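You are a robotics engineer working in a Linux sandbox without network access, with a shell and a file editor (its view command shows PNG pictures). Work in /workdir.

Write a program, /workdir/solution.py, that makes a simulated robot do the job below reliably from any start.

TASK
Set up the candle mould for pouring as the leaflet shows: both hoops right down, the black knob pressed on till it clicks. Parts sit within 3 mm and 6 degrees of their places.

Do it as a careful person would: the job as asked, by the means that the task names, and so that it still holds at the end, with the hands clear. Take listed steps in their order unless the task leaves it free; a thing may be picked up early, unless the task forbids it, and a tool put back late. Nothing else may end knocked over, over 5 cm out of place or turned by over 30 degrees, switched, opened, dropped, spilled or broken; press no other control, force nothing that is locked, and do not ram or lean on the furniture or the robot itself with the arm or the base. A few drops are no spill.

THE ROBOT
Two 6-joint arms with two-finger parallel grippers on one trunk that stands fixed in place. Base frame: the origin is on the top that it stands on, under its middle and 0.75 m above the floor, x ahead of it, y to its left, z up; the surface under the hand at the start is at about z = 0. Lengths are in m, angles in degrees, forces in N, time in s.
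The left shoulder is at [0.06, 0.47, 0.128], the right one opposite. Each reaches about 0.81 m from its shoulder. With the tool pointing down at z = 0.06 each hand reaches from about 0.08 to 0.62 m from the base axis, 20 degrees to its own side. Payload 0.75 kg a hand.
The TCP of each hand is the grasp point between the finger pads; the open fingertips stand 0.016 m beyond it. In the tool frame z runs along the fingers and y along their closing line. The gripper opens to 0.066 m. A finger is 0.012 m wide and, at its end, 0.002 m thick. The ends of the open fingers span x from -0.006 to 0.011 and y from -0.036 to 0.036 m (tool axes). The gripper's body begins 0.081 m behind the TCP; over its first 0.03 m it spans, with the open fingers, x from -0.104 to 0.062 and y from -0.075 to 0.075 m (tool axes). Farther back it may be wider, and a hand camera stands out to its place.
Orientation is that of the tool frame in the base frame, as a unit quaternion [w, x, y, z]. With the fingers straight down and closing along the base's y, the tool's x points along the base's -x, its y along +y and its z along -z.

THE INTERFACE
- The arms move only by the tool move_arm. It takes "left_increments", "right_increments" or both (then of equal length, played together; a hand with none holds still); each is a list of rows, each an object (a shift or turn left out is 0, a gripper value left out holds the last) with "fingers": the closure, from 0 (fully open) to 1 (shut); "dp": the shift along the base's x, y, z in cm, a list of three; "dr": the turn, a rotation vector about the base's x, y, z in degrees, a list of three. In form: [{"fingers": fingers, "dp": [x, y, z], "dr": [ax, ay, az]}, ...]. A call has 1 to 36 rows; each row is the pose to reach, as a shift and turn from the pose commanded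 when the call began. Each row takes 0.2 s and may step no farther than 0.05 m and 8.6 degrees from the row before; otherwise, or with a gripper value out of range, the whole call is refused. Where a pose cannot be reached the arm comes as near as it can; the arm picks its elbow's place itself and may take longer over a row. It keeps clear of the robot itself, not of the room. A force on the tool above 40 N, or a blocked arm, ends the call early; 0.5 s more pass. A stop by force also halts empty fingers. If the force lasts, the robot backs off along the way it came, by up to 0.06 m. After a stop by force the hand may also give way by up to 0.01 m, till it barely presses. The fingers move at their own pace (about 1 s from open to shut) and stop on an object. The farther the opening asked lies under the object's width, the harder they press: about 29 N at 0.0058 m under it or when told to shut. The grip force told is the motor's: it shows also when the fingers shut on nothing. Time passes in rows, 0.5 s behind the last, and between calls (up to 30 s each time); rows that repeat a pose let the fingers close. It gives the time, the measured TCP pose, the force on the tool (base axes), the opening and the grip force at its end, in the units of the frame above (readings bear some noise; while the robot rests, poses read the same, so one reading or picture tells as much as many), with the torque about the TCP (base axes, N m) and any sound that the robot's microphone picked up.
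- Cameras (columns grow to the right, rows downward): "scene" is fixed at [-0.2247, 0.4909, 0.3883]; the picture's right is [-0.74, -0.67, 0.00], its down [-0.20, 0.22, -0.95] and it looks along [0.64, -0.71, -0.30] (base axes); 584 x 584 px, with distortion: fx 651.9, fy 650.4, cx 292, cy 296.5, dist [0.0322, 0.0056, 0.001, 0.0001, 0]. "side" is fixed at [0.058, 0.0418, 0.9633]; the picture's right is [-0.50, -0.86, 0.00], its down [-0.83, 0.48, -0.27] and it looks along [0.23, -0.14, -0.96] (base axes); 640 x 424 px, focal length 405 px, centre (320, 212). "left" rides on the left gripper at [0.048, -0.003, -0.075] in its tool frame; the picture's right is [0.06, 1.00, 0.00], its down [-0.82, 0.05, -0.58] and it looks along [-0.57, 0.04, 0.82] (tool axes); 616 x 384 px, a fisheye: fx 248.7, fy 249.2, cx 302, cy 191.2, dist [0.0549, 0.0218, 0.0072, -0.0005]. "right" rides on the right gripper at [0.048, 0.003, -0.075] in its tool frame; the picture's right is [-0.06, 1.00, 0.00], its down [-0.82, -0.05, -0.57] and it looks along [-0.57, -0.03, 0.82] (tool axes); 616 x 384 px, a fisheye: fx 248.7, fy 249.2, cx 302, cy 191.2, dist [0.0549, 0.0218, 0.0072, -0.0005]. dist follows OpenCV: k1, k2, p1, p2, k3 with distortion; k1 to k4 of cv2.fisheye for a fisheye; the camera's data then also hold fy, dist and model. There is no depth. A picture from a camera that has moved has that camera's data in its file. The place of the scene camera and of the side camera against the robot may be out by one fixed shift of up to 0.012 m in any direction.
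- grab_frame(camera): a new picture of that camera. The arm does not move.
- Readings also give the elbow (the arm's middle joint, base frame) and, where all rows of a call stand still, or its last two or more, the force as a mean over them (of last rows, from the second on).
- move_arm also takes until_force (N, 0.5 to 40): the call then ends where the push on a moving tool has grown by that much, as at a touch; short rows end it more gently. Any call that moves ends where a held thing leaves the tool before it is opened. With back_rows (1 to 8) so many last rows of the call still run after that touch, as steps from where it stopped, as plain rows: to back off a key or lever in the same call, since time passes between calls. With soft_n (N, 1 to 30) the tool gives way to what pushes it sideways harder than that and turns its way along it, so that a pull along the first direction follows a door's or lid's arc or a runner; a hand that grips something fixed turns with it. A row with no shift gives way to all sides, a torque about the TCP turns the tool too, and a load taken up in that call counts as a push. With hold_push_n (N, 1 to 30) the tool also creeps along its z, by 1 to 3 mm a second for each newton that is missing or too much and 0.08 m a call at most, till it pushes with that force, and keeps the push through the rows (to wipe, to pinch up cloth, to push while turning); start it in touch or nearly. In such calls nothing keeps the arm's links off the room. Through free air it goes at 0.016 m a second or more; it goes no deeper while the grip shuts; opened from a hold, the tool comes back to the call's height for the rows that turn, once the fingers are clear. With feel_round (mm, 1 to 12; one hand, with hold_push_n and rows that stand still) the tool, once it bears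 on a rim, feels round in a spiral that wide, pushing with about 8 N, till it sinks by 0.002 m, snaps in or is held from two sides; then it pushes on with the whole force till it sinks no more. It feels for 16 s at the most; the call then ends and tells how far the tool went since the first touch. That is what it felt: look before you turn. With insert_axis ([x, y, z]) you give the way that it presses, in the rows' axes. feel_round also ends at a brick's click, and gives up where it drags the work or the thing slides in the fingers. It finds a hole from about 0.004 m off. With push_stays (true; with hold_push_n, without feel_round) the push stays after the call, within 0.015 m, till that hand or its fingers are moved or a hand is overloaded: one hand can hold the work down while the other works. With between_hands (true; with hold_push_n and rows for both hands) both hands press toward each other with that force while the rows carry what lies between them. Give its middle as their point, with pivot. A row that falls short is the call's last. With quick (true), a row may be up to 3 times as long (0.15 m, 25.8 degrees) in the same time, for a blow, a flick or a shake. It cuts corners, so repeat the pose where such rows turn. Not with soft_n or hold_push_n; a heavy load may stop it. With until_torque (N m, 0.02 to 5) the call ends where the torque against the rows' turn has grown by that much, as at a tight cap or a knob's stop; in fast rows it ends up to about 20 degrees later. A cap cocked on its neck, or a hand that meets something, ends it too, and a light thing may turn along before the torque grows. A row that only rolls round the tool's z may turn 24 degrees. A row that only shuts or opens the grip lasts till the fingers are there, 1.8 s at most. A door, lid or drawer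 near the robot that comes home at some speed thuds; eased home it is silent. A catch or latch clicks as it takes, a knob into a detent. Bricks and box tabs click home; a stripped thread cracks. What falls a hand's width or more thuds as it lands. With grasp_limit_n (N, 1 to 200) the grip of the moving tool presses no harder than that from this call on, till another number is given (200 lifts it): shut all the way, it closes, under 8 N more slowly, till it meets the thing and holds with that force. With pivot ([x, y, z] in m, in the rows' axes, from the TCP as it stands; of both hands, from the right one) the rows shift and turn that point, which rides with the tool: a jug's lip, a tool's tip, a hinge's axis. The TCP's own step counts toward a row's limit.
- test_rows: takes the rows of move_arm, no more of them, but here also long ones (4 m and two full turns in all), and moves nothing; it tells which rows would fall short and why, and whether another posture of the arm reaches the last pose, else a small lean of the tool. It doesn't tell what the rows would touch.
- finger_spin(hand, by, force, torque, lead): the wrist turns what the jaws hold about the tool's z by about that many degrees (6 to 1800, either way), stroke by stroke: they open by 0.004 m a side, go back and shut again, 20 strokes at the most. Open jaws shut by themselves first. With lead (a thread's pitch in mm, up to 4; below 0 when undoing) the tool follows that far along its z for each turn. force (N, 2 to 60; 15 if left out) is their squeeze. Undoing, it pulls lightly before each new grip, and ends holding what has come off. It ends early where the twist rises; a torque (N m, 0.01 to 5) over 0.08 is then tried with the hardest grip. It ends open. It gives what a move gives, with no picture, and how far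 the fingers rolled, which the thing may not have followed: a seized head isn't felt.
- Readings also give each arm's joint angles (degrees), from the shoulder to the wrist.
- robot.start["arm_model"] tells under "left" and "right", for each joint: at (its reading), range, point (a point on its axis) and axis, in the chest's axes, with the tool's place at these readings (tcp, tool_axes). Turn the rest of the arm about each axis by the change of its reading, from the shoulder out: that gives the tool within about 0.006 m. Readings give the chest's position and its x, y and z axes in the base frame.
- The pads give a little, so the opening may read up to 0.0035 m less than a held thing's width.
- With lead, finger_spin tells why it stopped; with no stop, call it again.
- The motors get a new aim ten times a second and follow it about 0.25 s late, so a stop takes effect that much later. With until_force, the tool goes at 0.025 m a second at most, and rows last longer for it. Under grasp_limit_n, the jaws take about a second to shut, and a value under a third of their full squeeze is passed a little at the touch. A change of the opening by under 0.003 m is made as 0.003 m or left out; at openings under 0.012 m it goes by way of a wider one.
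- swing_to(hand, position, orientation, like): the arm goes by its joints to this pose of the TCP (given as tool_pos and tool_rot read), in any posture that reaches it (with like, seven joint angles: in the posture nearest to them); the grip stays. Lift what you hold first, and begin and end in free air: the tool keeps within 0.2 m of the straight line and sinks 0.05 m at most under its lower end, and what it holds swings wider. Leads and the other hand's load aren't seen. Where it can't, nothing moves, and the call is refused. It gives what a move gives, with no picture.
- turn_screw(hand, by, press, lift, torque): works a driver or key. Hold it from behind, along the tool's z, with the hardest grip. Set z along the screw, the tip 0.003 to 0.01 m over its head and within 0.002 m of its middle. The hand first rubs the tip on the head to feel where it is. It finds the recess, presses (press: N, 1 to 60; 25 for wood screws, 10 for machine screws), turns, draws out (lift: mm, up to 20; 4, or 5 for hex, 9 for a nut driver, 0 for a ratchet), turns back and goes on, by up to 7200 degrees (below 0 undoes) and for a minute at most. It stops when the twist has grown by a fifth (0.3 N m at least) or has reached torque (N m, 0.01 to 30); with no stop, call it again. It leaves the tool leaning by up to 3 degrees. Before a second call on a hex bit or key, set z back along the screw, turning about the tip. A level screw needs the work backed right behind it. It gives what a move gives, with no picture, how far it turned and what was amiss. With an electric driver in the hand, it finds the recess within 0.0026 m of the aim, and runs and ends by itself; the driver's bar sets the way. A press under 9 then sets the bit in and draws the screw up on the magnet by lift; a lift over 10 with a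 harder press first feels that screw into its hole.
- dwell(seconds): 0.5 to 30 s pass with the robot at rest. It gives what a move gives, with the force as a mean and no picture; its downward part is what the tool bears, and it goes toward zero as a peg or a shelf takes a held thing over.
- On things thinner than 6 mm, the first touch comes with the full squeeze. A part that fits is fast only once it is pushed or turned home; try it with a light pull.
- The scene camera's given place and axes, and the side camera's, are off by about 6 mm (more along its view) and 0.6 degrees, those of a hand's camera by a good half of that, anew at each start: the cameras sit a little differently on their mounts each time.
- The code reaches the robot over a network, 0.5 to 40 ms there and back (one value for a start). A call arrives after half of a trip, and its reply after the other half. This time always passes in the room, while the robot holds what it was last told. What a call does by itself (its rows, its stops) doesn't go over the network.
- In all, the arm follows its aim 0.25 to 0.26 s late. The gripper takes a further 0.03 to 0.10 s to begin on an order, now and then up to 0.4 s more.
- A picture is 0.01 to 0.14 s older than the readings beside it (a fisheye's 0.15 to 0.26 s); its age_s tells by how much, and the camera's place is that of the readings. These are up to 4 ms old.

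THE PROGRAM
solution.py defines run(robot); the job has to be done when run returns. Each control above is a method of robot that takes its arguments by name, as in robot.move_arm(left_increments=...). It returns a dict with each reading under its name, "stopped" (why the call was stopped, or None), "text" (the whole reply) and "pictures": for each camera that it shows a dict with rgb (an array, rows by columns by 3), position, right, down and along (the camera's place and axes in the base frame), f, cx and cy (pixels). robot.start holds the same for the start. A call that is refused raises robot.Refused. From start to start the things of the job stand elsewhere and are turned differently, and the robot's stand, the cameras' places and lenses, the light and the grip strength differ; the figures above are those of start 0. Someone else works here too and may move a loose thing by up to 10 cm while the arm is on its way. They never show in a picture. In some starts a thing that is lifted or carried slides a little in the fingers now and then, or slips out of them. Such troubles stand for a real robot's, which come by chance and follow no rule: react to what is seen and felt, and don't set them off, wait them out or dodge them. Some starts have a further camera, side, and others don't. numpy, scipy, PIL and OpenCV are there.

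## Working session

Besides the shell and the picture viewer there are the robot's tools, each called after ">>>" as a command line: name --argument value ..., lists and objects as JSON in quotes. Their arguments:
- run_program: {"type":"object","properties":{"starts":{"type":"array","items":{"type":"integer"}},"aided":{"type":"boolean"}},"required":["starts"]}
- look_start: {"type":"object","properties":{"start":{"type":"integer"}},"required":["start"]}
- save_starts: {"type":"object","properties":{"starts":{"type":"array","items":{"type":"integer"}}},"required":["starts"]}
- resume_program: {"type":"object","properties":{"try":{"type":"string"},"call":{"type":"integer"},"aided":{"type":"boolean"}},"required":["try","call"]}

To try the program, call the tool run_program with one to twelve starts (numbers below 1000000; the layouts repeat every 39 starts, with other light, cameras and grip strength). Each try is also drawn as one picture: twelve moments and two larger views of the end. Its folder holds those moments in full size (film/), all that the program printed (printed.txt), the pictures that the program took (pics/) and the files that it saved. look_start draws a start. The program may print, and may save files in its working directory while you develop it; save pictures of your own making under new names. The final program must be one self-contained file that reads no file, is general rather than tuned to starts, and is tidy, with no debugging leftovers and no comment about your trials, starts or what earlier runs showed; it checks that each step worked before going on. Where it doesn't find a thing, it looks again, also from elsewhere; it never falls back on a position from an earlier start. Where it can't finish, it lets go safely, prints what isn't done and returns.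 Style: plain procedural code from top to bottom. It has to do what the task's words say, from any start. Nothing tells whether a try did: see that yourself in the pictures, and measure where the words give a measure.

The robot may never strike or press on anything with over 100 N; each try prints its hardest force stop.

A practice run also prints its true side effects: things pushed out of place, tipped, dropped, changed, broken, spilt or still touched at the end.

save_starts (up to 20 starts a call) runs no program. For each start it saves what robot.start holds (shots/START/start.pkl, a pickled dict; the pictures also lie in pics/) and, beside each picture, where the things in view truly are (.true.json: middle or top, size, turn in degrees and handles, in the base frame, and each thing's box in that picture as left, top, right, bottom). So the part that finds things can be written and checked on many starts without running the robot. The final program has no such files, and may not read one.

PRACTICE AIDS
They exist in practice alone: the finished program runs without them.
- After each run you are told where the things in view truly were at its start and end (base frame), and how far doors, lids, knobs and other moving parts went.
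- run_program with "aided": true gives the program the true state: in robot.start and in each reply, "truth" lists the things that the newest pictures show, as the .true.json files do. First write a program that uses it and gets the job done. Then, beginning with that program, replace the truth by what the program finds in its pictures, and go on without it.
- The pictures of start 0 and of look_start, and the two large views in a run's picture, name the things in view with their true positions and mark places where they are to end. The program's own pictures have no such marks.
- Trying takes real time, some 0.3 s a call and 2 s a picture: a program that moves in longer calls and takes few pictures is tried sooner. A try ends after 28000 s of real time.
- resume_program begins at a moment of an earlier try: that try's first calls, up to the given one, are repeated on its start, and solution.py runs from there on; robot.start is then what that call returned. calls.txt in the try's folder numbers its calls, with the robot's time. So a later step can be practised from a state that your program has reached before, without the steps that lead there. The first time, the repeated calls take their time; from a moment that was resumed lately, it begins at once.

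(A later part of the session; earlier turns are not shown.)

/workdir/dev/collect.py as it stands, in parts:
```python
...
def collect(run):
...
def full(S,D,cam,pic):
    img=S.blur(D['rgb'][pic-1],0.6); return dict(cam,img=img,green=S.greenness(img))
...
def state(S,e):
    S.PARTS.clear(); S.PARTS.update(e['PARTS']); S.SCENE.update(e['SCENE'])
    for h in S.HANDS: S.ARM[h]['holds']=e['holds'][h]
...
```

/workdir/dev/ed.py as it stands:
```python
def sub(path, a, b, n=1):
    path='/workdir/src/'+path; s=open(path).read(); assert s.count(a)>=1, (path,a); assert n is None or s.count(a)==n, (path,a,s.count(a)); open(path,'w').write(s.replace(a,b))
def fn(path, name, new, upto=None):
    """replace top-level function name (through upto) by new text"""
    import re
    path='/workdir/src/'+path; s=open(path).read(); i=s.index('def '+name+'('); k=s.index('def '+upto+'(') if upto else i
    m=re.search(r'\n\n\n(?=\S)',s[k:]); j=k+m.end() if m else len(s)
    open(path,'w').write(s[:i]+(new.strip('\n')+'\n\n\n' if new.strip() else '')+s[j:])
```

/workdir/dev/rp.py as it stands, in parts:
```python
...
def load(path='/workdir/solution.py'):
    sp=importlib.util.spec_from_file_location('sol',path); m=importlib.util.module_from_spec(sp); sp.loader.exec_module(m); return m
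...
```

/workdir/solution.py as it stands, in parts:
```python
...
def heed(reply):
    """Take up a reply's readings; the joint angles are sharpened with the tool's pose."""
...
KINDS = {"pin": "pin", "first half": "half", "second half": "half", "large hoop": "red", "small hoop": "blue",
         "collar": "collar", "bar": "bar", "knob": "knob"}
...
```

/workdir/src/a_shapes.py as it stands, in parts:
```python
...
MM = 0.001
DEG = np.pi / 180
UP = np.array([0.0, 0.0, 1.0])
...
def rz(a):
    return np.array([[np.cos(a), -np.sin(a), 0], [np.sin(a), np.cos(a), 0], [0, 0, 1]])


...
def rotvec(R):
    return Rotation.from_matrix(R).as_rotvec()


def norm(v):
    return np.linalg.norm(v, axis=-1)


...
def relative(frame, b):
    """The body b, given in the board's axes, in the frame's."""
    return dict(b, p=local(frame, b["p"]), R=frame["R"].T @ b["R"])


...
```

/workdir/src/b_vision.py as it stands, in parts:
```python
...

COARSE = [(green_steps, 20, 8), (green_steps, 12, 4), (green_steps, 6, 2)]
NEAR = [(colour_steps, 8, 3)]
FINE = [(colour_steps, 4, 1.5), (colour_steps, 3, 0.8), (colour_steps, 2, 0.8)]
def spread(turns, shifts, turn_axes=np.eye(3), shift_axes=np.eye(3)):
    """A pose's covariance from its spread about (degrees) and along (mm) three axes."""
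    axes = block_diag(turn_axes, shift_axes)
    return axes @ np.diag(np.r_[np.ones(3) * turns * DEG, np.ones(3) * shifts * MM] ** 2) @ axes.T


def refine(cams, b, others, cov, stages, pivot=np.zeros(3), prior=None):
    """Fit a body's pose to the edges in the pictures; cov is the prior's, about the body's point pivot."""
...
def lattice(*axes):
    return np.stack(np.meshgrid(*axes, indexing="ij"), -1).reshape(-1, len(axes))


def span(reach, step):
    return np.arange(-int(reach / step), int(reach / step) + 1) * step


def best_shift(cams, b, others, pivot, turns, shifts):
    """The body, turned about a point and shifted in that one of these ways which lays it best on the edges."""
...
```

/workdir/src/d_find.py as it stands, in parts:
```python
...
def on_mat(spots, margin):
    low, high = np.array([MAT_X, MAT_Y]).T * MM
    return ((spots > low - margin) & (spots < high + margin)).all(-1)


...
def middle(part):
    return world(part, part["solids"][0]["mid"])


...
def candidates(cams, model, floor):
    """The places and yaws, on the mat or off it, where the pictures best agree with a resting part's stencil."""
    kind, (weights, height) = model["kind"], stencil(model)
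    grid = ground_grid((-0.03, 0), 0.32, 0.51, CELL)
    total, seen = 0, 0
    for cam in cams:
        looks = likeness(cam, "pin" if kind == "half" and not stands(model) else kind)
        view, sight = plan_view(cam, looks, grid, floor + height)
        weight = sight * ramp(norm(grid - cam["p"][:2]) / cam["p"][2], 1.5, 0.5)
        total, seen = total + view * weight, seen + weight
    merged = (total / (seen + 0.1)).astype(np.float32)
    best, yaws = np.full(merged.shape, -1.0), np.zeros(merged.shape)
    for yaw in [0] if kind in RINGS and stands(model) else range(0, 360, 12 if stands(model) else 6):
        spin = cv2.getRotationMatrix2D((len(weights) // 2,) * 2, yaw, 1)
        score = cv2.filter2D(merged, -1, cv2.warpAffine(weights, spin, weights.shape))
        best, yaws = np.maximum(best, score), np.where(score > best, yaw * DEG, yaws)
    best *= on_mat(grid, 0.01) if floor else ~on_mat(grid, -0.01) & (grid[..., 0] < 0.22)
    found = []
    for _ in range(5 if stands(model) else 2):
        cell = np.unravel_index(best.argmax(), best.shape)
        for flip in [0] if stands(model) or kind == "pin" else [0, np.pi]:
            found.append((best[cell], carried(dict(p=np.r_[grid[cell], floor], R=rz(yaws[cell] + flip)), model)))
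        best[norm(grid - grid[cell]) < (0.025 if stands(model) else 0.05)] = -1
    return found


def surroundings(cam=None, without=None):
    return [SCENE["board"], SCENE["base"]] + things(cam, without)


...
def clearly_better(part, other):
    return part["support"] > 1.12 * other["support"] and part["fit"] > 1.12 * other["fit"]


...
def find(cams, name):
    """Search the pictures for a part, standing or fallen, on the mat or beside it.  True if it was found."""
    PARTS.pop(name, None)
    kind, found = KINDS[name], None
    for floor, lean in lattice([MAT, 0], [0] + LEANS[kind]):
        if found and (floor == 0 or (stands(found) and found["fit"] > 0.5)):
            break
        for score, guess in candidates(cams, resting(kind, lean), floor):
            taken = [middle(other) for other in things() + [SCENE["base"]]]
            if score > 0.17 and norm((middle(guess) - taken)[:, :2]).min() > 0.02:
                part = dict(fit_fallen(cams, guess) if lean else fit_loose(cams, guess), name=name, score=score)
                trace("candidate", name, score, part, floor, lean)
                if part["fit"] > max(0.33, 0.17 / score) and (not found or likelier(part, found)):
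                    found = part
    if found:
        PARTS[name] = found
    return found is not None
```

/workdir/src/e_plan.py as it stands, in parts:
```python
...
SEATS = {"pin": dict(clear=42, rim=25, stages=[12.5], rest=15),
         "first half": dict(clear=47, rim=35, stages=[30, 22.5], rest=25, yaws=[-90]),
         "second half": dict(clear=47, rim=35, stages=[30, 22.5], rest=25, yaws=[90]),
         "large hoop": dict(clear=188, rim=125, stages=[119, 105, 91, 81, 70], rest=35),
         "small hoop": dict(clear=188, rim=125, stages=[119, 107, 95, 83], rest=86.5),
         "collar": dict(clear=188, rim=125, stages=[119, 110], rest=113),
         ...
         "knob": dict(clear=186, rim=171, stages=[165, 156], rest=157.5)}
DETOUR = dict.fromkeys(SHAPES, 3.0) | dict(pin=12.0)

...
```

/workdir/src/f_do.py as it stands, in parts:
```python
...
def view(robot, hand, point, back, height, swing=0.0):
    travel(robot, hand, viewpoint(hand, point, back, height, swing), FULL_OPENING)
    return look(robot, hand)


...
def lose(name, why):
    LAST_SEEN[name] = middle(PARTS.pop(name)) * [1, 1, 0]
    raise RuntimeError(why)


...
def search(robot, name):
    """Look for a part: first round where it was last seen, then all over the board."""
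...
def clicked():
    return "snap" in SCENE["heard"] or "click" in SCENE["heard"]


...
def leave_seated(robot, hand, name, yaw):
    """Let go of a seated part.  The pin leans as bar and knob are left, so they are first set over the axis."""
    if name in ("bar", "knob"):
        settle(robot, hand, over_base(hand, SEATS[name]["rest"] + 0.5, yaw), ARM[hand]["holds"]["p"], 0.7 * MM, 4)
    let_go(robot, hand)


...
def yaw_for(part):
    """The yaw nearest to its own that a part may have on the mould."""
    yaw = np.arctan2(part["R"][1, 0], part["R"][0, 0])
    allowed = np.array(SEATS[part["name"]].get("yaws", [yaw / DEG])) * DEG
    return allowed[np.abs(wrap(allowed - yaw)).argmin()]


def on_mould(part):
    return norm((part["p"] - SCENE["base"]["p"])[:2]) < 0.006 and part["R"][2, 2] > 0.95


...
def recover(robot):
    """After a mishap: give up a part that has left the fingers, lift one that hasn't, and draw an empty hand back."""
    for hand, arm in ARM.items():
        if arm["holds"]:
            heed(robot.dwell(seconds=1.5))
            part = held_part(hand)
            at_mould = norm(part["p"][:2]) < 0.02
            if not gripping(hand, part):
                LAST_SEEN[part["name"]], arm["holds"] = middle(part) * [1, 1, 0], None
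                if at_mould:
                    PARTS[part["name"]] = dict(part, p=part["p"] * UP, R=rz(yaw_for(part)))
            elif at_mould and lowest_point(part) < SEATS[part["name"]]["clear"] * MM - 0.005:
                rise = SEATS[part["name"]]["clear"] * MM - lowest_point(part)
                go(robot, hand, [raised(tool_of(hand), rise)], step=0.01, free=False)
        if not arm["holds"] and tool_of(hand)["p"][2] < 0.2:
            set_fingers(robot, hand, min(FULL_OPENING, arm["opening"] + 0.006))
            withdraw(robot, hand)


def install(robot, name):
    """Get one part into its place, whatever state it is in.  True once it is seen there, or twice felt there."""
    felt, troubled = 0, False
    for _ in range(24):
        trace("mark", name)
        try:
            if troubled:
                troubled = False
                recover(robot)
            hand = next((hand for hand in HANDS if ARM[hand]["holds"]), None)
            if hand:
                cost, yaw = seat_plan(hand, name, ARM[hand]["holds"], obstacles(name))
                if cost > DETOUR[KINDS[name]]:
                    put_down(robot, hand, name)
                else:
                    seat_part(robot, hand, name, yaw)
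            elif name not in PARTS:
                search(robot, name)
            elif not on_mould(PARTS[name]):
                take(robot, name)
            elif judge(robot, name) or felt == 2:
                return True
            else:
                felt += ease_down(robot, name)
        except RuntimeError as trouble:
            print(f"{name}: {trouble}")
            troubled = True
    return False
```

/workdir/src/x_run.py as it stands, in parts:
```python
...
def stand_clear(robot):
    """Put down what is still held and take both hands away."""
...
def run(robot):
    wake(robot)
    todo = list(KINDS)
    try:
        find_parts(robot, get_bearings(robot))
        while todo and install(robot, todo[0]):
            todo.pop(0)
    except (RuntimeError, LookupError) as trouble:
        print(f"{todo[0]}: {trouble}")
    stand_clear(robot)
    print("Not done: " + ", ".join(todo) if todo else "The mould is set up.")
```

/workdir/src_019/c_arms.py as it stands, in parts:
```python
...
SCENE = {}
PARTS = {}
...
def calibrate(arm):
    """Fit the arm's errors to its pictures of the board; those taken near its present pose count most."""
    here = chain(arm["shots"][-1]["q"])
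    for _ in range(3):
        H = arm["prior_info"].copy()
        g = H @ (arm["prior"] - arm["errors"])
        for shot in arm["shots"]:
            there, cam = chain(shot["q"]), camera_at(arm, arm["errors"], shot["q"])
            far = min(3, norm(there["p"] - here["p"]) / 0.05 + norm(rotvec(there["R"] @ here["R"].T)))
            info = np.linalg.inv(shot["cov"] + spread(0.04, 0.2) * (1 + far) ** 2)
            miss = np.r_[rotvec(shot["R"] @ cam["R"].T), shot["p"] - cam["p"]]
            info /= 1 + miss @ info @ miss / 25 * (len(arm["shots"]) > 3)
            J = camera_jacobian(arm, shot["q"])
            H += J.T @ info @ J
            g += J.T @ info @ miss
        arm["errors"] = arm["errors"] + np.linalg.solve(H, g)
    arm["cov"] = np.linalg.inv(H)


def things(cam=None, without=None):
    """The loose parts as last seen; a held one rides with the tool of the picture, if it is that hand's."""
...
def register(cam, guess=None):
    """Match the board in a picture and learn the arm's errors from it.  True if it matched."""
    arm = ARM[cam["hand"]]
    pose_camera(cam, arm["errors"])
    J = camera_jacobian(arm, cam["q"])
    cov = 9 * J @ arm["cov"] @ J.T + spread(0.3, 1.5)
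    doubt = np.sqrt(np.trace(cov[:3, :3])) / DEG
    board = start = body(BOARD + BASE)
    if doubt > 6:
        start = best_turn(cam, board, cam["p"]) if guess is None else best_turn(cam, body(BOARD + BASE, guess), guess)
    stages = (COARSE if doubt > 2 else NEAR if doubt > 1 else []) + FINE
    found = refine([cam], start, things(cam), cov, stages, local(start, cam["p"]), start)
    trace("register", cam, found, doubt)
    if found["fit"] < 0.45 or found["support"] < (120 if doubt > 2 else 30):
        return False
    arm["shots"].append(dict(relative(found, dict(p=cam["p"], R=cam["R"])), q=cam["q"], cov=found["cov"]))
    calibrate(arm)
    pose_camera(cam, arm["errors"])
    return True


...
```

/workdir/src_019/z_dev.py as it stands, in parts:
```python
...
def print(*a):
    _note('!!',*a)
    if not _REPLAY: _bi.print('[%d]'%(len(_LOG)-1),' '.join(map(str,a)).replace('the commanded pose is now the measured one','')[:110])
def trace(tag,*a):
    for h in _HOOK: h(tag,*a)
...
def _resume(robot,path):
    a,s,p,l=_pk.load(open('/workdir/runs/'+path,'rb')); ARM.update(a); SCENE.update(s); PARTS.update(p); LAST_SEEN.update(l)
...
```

View /workdir/pics/m.png

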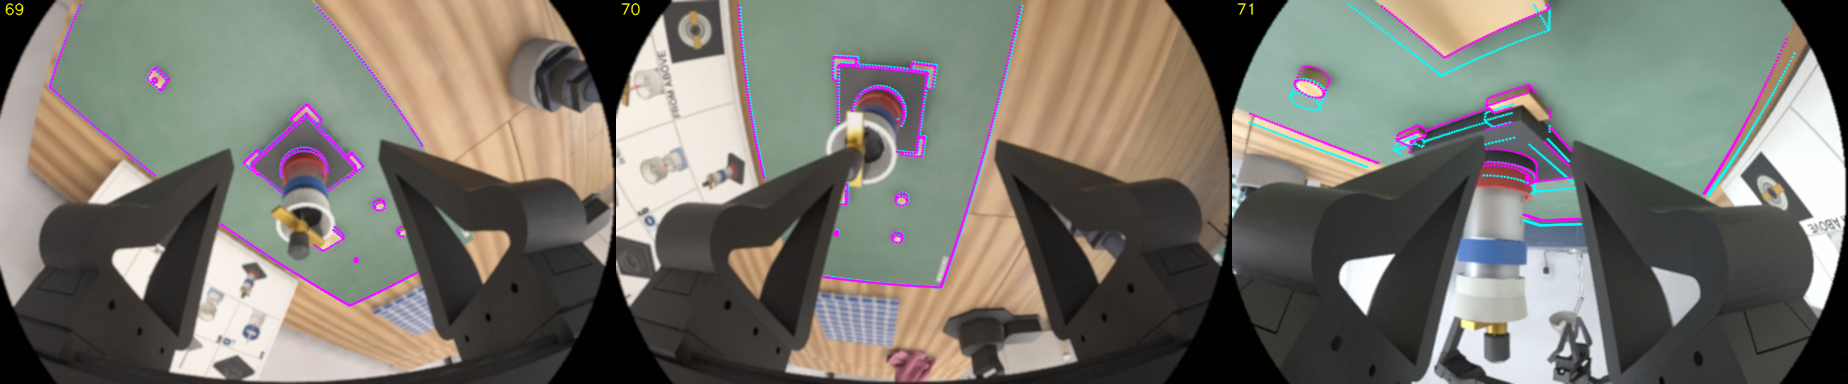

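```bash
cd /workdir/dev; cp -r ../src ../src_020; python3 - <<'E'
from ed import *
sub('c_arms.py','''    trace("register", cam, found, doubt)
    if found["fit"] < 0.45 or found["support"] < (120 if doubt > 2 else 30):
        return False
''','''    if found["fit"] < 0.45 and doubt <= 2:
        doubt = 3
        found = refine([cam], board, things(cam), spread(doubt, 15), WIDE + COARSE + NEAR + FINE, cam["p"])
    trace("register", cam, found, doubt)
    if found["fit"] < 0.45 or found["support"] < (120 if doubt > 2 else 30):
        return False
''')
sub('b_vision.py','COARSE = [','WIDE = [(green_steps, 40, 16)] * 2\nCOARSE = [')
sub('c_arms.py','''            info /= 1 + miss @ info @ miss / 25 * (len(arm["shots"]) > 3)
''','''            if len(arm["shots"]) > 3 and shot is not arm["shots"][-1]:
                info /= 1 + miss @ info @ miss / 25
''')
sub('d_find.py','''    best *= on_mat(grid, 0.01) if floor else ~on_mat(grid, -0.01) & (grid[..., 0] < 0.22)
''','''    if floor:
        best *= on_mat(grid, 0.01) & (np.abs(grid).max(2) > 0.058)
    else:
        best *= ~on_mat(grid, -0.01) & (grid[..., 0] < 0.22)
''')
sub('d_find.py','''            taken = [middle(other) for other in things() + [SCENE["base"]]]
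            if score > 0.17 and norm((middle(guess) - taken)[:, :2]).min() > 0.02:''','''            if score > 0.17 and all(norm((middle(guess) - middle(other))[:2]) > 0.02 for other in things()):''')
sub('f_do.py','SEATS[name]["rest"] + 0.5, yaw)','SEATS[name]["rest"] - 0.5, yaw)')
sub('f_do.py','[:2]) < 0.006 and part["R"][2, 2] > 0.95','[:2]) < 0.02')
sub('f_do.py','felt == 2','felt == 3')
sub('f_do.py','or twice felt there','or felt there thrice')
fn('f_do.py','judge','''
def fit_seated(cams, place):
    """Fit a part on the mould.  It is in its place unless it is clearly higher, aside or askew."""
    seat, others = SEATS[place["name"]], surroundings(None, place["name"])
    play = 12 if place["kind"] in ("bar", "knob") else 0
    tilt, spin = dict(pin=(6, 0), half=(6, 30), bar=(0, 90), knob=(6, 0)).get(place["kind"], (21, 0))
    shifts = lattice(span(play, 1), span(play, 1), np.arange(-2, seat["rim"] - seat["rest"] + 6)) * MM
    turns = lattice(span(tilt, 3), span(tilt, 3), span(spin, 3)) * DEG
    guess = best_shift(cams, place, others, place["p"], np.zeros((1, 3)), shifts)
    guess = best_shift(cams, guess, others, guess["p"], turns, np.outer(span(4, 1), UP) * MM)
    cov = spread([2, 2, 4], [0.6 + play / 8, 0.6 + play / 8, 3])
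    there, moved = (refine(cams, part, others, cov, FINE) for part in (place, guess))
    return moved if clearly_better(moved, there) else there


def judge(robot, name):
    """Look at the mould from two sides and note where the part has come to rest.  True if that is its place."""
    rest = SEATS[name]["rest"]
    place = dict(PARTS[name], p=SCENE["base"]["p"] * [1, 1, 0] + rest * MM * UP, R=rz(yaw_for(PARTS[name])))
    cams = [view(robot, "right", place["p"], 0.09, 0.16 if rest < 100 else 0.21, swing * DEG) for swing in (-35, 35)]
    PARTS[name] = part = fit_seated(cams, place)
    trace("judge", cams[-1], part, place)
    if part["fit"] < 0.25:
        lose(name, "it isn't on the mould")
    error = relative(place, part)
    if norm(error["p"][:2]) > 2 * MM or abs(error["p"][2]) > 2.5 * MM or norm(rotvec(error["R"])) > 4.5 * DEG:
        return False
    PARTS[name] = place
    return name != "knob" or clicked()
''')
E
cat > t22.py <<'E'
"""re-judge logged judge events with the present fit_seated"""
from collect import *
import time,glob
from multiprocessing import Pool
S=load(); S._HOOK[:]=[]
def one(run):
    D=collect(run); out=[]
    for e in D['events']:
        if e['tag']!='judge': continue
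        state(S,e); cams=[full(S,D,D['looks'][p]['cam'],p) for p in (e['pic']-1,e['pic'])]; t=time.time(); p=S.fit_seated(cams,e['was']); er=S.relative(e['was'],p)
        out.append((run,e['pic'],p['name'],p['fit'],S.norm(er['p'][:2])*1e3,er['p'][2]*1e3,np.degrees(S.norm(S.rotvec(er['R']))),time.time()-t))
    return out
if __name__=='__main__':
    runs=[r.split('/')[-1] for a in sys.argv[1:] for r in sorted(glob.glob('/workdir/runs/'+a+'*'))]
    with Pool(2) as p: O=sum(p.map(one,runs),[])
    for n in S.KINDS:
        A=np.array([o[3:] for o in O if o[2]==n]); print(n.ljust(12),'min',A.min(0),'med',np.median(A,0),'max',A.max(0))
    for o in O:
        if o[3]<.35 or o[4]>1.7 or abs(o[5])>2 or o[6]>3.5: print(o[:3],np.array(o[3:]))
E
cd ..; ./build.sh; cd dev; OMP_NUM_THREADS=1 timeout 570 python3 t22.py 020
```

```text
pin          min [ 0.44  0.23 -0.72  0.07  0.12] med [0.53 0.32 0.26 0.33 0.13] max [0.62 0.6  0.57 0.44 0.15]
first half   min [ 0.5   0.16 -0.13  0.75  0.22] med [0.58 0.41 0.24 1.54 0.24] max [0.62 0.94 0.59 3.42 0.29]
second half  min [ 0.49  0.19 -0.37  0.53  0.2 ] med [0.62 0.58 0.17 2.55 0.22] max [0.67 1.2  0.46 4.14 0.26]
large hoop   min [ 0.56  0.05 -0.55  0.46  0.16] med [ 0.68  0.56 -0.08  1.    0.17] max [0.76 1.09 0.04 3.32 0.2 ]
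small hoop   min [ 0.45  0.41 -0.12  0.26  0.17] med [0.59 1.12 0.68 1.2  0.19] max [0.63 1.74 1.47 2.57 0.29]
collar       min [ 0.35  0.34 -0.41  0.38  0.21] med [ 0.49  0.82 -0.02  0.96  0.23] max [0.62 1.64 0.12 2.29 0.24]
bar          min [ 0.49  0.24 -0.8   0.31  0.49] med [ 0.65  0.54 -0.2   0.5   0.63] max [0.69 1.32 0.19 2.34 0.76]
knob         min [ 0.49  0.26 -0.94  0.23  0.21] med [ 0.66  0.77 -0.14  0.5   0.22] max [0.76 5.41 0.48 1.71 0.23]
('020_start56', 43, 'small hoop') [0.59 1.74 0.51 1.4  0.2 ]
('020_start58', 31, 'second half') [0.49 1.2  0.2  4.14 0.24]
('020_start58', 66, 'knob') [0.6  5.41 0.48 1.71 0.23]
('020_start65', 28, 'second half') [0.62 0.72 0.18 3.58 0.23]
('020_start66', 49, 'collar') [ 0.35  1.64 -0.35  0.92  0.21]
```

```bash
cd /workdir/dev; python3 - <<'E'
from ed import *
sub('f_do.py','''    error = relative(place, part)
    if norm(error["p"][:2]) > 2 * MM or abs(error["p"][2]) > 2.5 * MM or norm(rotvec(error["R"])) > 4.5 * DEG:
''','''    error, aside = relative(place, part), 2 * MM if name in UNGUIDED else 3 * MM
    if norm(error["p"][:2]) > aside or abs(error["p"][2]) > 2.5 * MM or norm(rotvec(error["R"])) > 4.5 * DEG:
''')
sub('f_do.py','''play = 12 if place["kind"] in ("bar", "knob") else 0''','''play = 12 if place["name"] in UNGUIDED else 0''')
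sub('f_do.py','''    if name in ("bar", "knob"):''','''    if name in UNGUIDED:''')
sub('e_plan.py','DETOUR = ','UNGUIDED = ("bar", "knob")\nDETOUR = ')
E
cat > ../mkresume.sh <<'E'
#!/bin/bash
# mkresume.sh RUN CALL first_name [extra python file]
cd /workdir; { cat src/[a-w]_*.py src/x_run.py; [ -n "$4" ] && cat $4; cat <<P

def run(robot):
    _resume(robot,'$1/mark_$2.pkl'); heed(robot.start)
    todo = list(KINDS); todo = todo[todo.index("$3"):]
    if 'prelude' in globals(): prelude(robot)
    try:
        while todo and install(robot, todo[0]):
            todo.pop(0)
            if globals().get('ONLY') and len(KINDS)-len(todo)>=ONLY: break
    except (RuntimeError, LookupError) as trouble:
        print(f"{todo[0]}: {trouble}")
    stand_clear(robot)
    print("Not done: " + ", ".join(todo) if todo else "The mould is set up.")
P
cat src/z_dev.py; } > solution.py
E
chmod +x ../mkresume.sh; ../mkresume.sh 020_start58 253 knob
```

```text
(no output)
```

>>> resume_program --try "020_start58" --call 253

```text
start 58: the program ran to its end; ended at 639 s after 19 calls; force stops 0; side effects: none; picture: runs/021_start58/film.png
truly, at the start (base frame, m): wick pin middle [0.379, 0.014, 0.087], turned 1.0 degrees; mould half middle [0.334, 0.128, 0.059], turned 52.0 degrees; mould half middle [0.264, 0.033, 0.059], turned 1.0 degrees; large hoop middle [0.281, -0.245, 0.017], turned -114.0 degrees; small hoop middle [0.349, -0.347, 0.017], turned 20.0 degrees; pouring collar middle [0.489, -0.049, 0.023], turned -18.0 degrees; centring bar middle [0.425, -0.383, 0.016], turned 69.0 degrees; wick knob middle [0.393, 0.112, 0.02], turned 104.0 degrees; mould base middle [0.365, -0.115, 0.022], turned -90.0 degrees; mould kit board middle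 [0.385, -0.115, 0.011], turned -90.0 degrees; mould leaflet middle [0.67, -0.115, 0.133], turned -90.0 degrees
truly, at the end (base frame, m): wick pin middle [0.366, -0.115, 0.093], turned -15.0 degrees; mould half middle [0.365, -0.103, 0.075], turned 88.0 degrees; mould half middle [0.365, -0.127, 0.075], turned -92.0 degrees; large hoop middle [0.365, -0.115, 0.043], turned -127.0 degrees; small hoop middle [0.365, -0.115, 0.095], turned 51.0 degrees; pouring collar middle [0.365, -0.115, 0.127], turned -33.0 degrees; centring bar middle [0.366, -0.116, 0.148], turned -90.0 degrees; wick knob middle [0.366, -0.115, 0.168], turned 45.0 degrees; tea towel middle [0.422, 0.5, 0.003], its own corners [[0.536, 0.667, 0.001], [0.531, 0.665, 0.003], [0.532, 0.658, 0.004], [0.532, 0.654, 0.006]], 26% lying open
[19] The mould is set up.
```

```bash
cd /workdir/dev; python3 - <<'E'
import glob,pickle,re,numpy as np
np.set_printoptions(precision=3,suppress=True,linewidth=200)
for f in sorted(glob.glob('/workdir/runs/0*/notes.txt')):
    t=open(f).read().split('\n')
    for i,l in enumerate(t):
        if 'left the tool' in l and l.startswith('  call'):
            c=int(l.split()[1]); L=pickle.load(open(f.replace('notes.txt','log.pkl'),'rb')); h='left' if 'left hand' in l else 'right'
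            name=next(x for x in t[i::-1] if x.startswith('==')); tk=next((x for x in t[i::-1] if x.startswith('  take')),''); nx=next((x for x in t[i:] if x.startswith('  take')),'')
            k=max(j for j in range(c) if L[j][0]=='move_arm' and L[j][1].get(h+'_increments',[{}])[-1].get('fingers')==1)
            print(f.split('/')[-2],name[3:14],re.search(r'row \d+',l).group(),'moved',np.array(L[c][2][h+'_tool_pos'])-L[k][2][h+'_tool_pos'],'dt %.1f'%(L[c][2]['t']-L[k][2]['t']),'from',tk[tk.rfind('('):],'to',nx[nx.rfind('('):])
E
```

```text
015_start5 bar (call 1 row 7 moved [-0.06   0.113  0.128] dt 5.0 from (126.8 -255.1 10.6) to (91.1 -177.1 6.5)
017_start38 first half  row 5 moved [ 0.   -0.    0.02] dt 1.7 from (-122.6 171.7 9.1) to (-106.1 189.3 9.1)
017_start45 first half  row 5 moved [ 0.012 -0.072  0.043] dt 4.0 from (-130.5 128.1 9.0) to 
018_start38 first half  row 24 moved [ 0.065 -0.18   0.073] dt 16.7 from (-122.6 172.7 8.9) to (-84.2 -8.9 32.0)
018_start38 bar (call 2 row 5 moved [-0.001  0.052  0.087] dt 4.3 from (20.7 -251.1 12.2) to (29.7 -235.4 7.5)
019_start14 second half row 9 moved [-0.008 -0.042  0.022] dt 4.8 from (-88.9 230.7 9.0) to (-106.3 225.4 9.0)
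019_start14 bar (call 1 row 5 moved [-0.001  0.     0.02 ] dt 1.8 from (66.5 -319.8 3.1) to (62.6 -318.5 9.2)
019_start38 first half  row 33 moved [ 0.1   -0.204  0.081] dt 18.7 from (-123.0 172.4 8.8) to (-87.4 -96.8 11.3)
019_start51 bar (call 1 row 5 moved [-0.005  0.032  0.062] dt 4.2 from (29.2 -305.1 8.5) to (38.9 -304.0 7.8)
020_start64 bar (call 1 row 5 moved [-0.006  0.052  0.074] dt 4.2 from (14.2 -235.0 11.9) to (12.6 -221.7 10.9)
```

```bash
cd /workdir; ls; ls src dev runs; cat build.sh; wc -l src/*
```

```text
build.sh
dev
mkresume.sh
pics
runs
shots
solution.py
src
src_016
src_018
src_019
src_020
start0
dev:
G2.pkl
V.pkl
W.pkl
an1.py
an2.py
an3.py
ba.py
cam.py
collect.py
cover.py
ed.py
geo.py
heldstat.py
jstat.py
kin.py
lib0.py
lib1.py
mont.py
plan39.py
replay.py
rp.py
rstat.py
show.py
t1.py
t10.py
t11.py
t12.py
t13.py
t14.py
t15.py
t16.py
t17.py
t18.py
t19.py
t2.py
t20.py
t21.py
t22.py
t3.py
t4.py
t5.py
t6.py
t7.py
t8.py
t9.py
vis.py
zoom.py

runs:
003_start36
004_start0
005_start0
005_start4
006_start0
007_start1
007_start2
008_start1
009_start0
009_start14
009_start22
009_start25
010_start0
010_start25
011_start0
012_start0
013_start0
014_start0
015_start1
015_start23
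015_start5
015_start6
016_start42
016_start43
016_start45
016_start46
016_start48
016_start49
016_start55
016_start57
016_start67
016_start77
017_start14
017_start22
017_start32
017_start37
017_start38
017_start45
017_start48
017_start49
017_start8
018_start22
018_start32
018_start37
018_start38
018_start45
019_start14
019_start38
019_start40
019_start41
019_start44
019_start47
019_start50
019_start51
019_start52
019_start53
019_start61
019_start71
020_start40
020_start54
020_start56
020_start58
020_start59
020_start60
020_start61
020_start62
020_start63
020_start64
020_start65
020_start66
021_start58

src:
a_shapes.py
b_vision.py
c_arms.py
d_find.py
e_plan.py
f_do.py
x_run.py
x_survey.py
z_dev.py
#!/bin/bash
cd /workdir; cat src/[a-w]_*.py src/${1:-x_run}.py src/z_dev.py > solution.py
  260 src/a_shapes.py
  264 src/b_vision.py
  346 src/c_arms.py
  184 src/d_find.py
  303 src/e_plan.py
  379 src/f_do.py
   40 src/x_run.py
    4 src/x_survey.py
   49 src/z_dev.py
 1829 total
```

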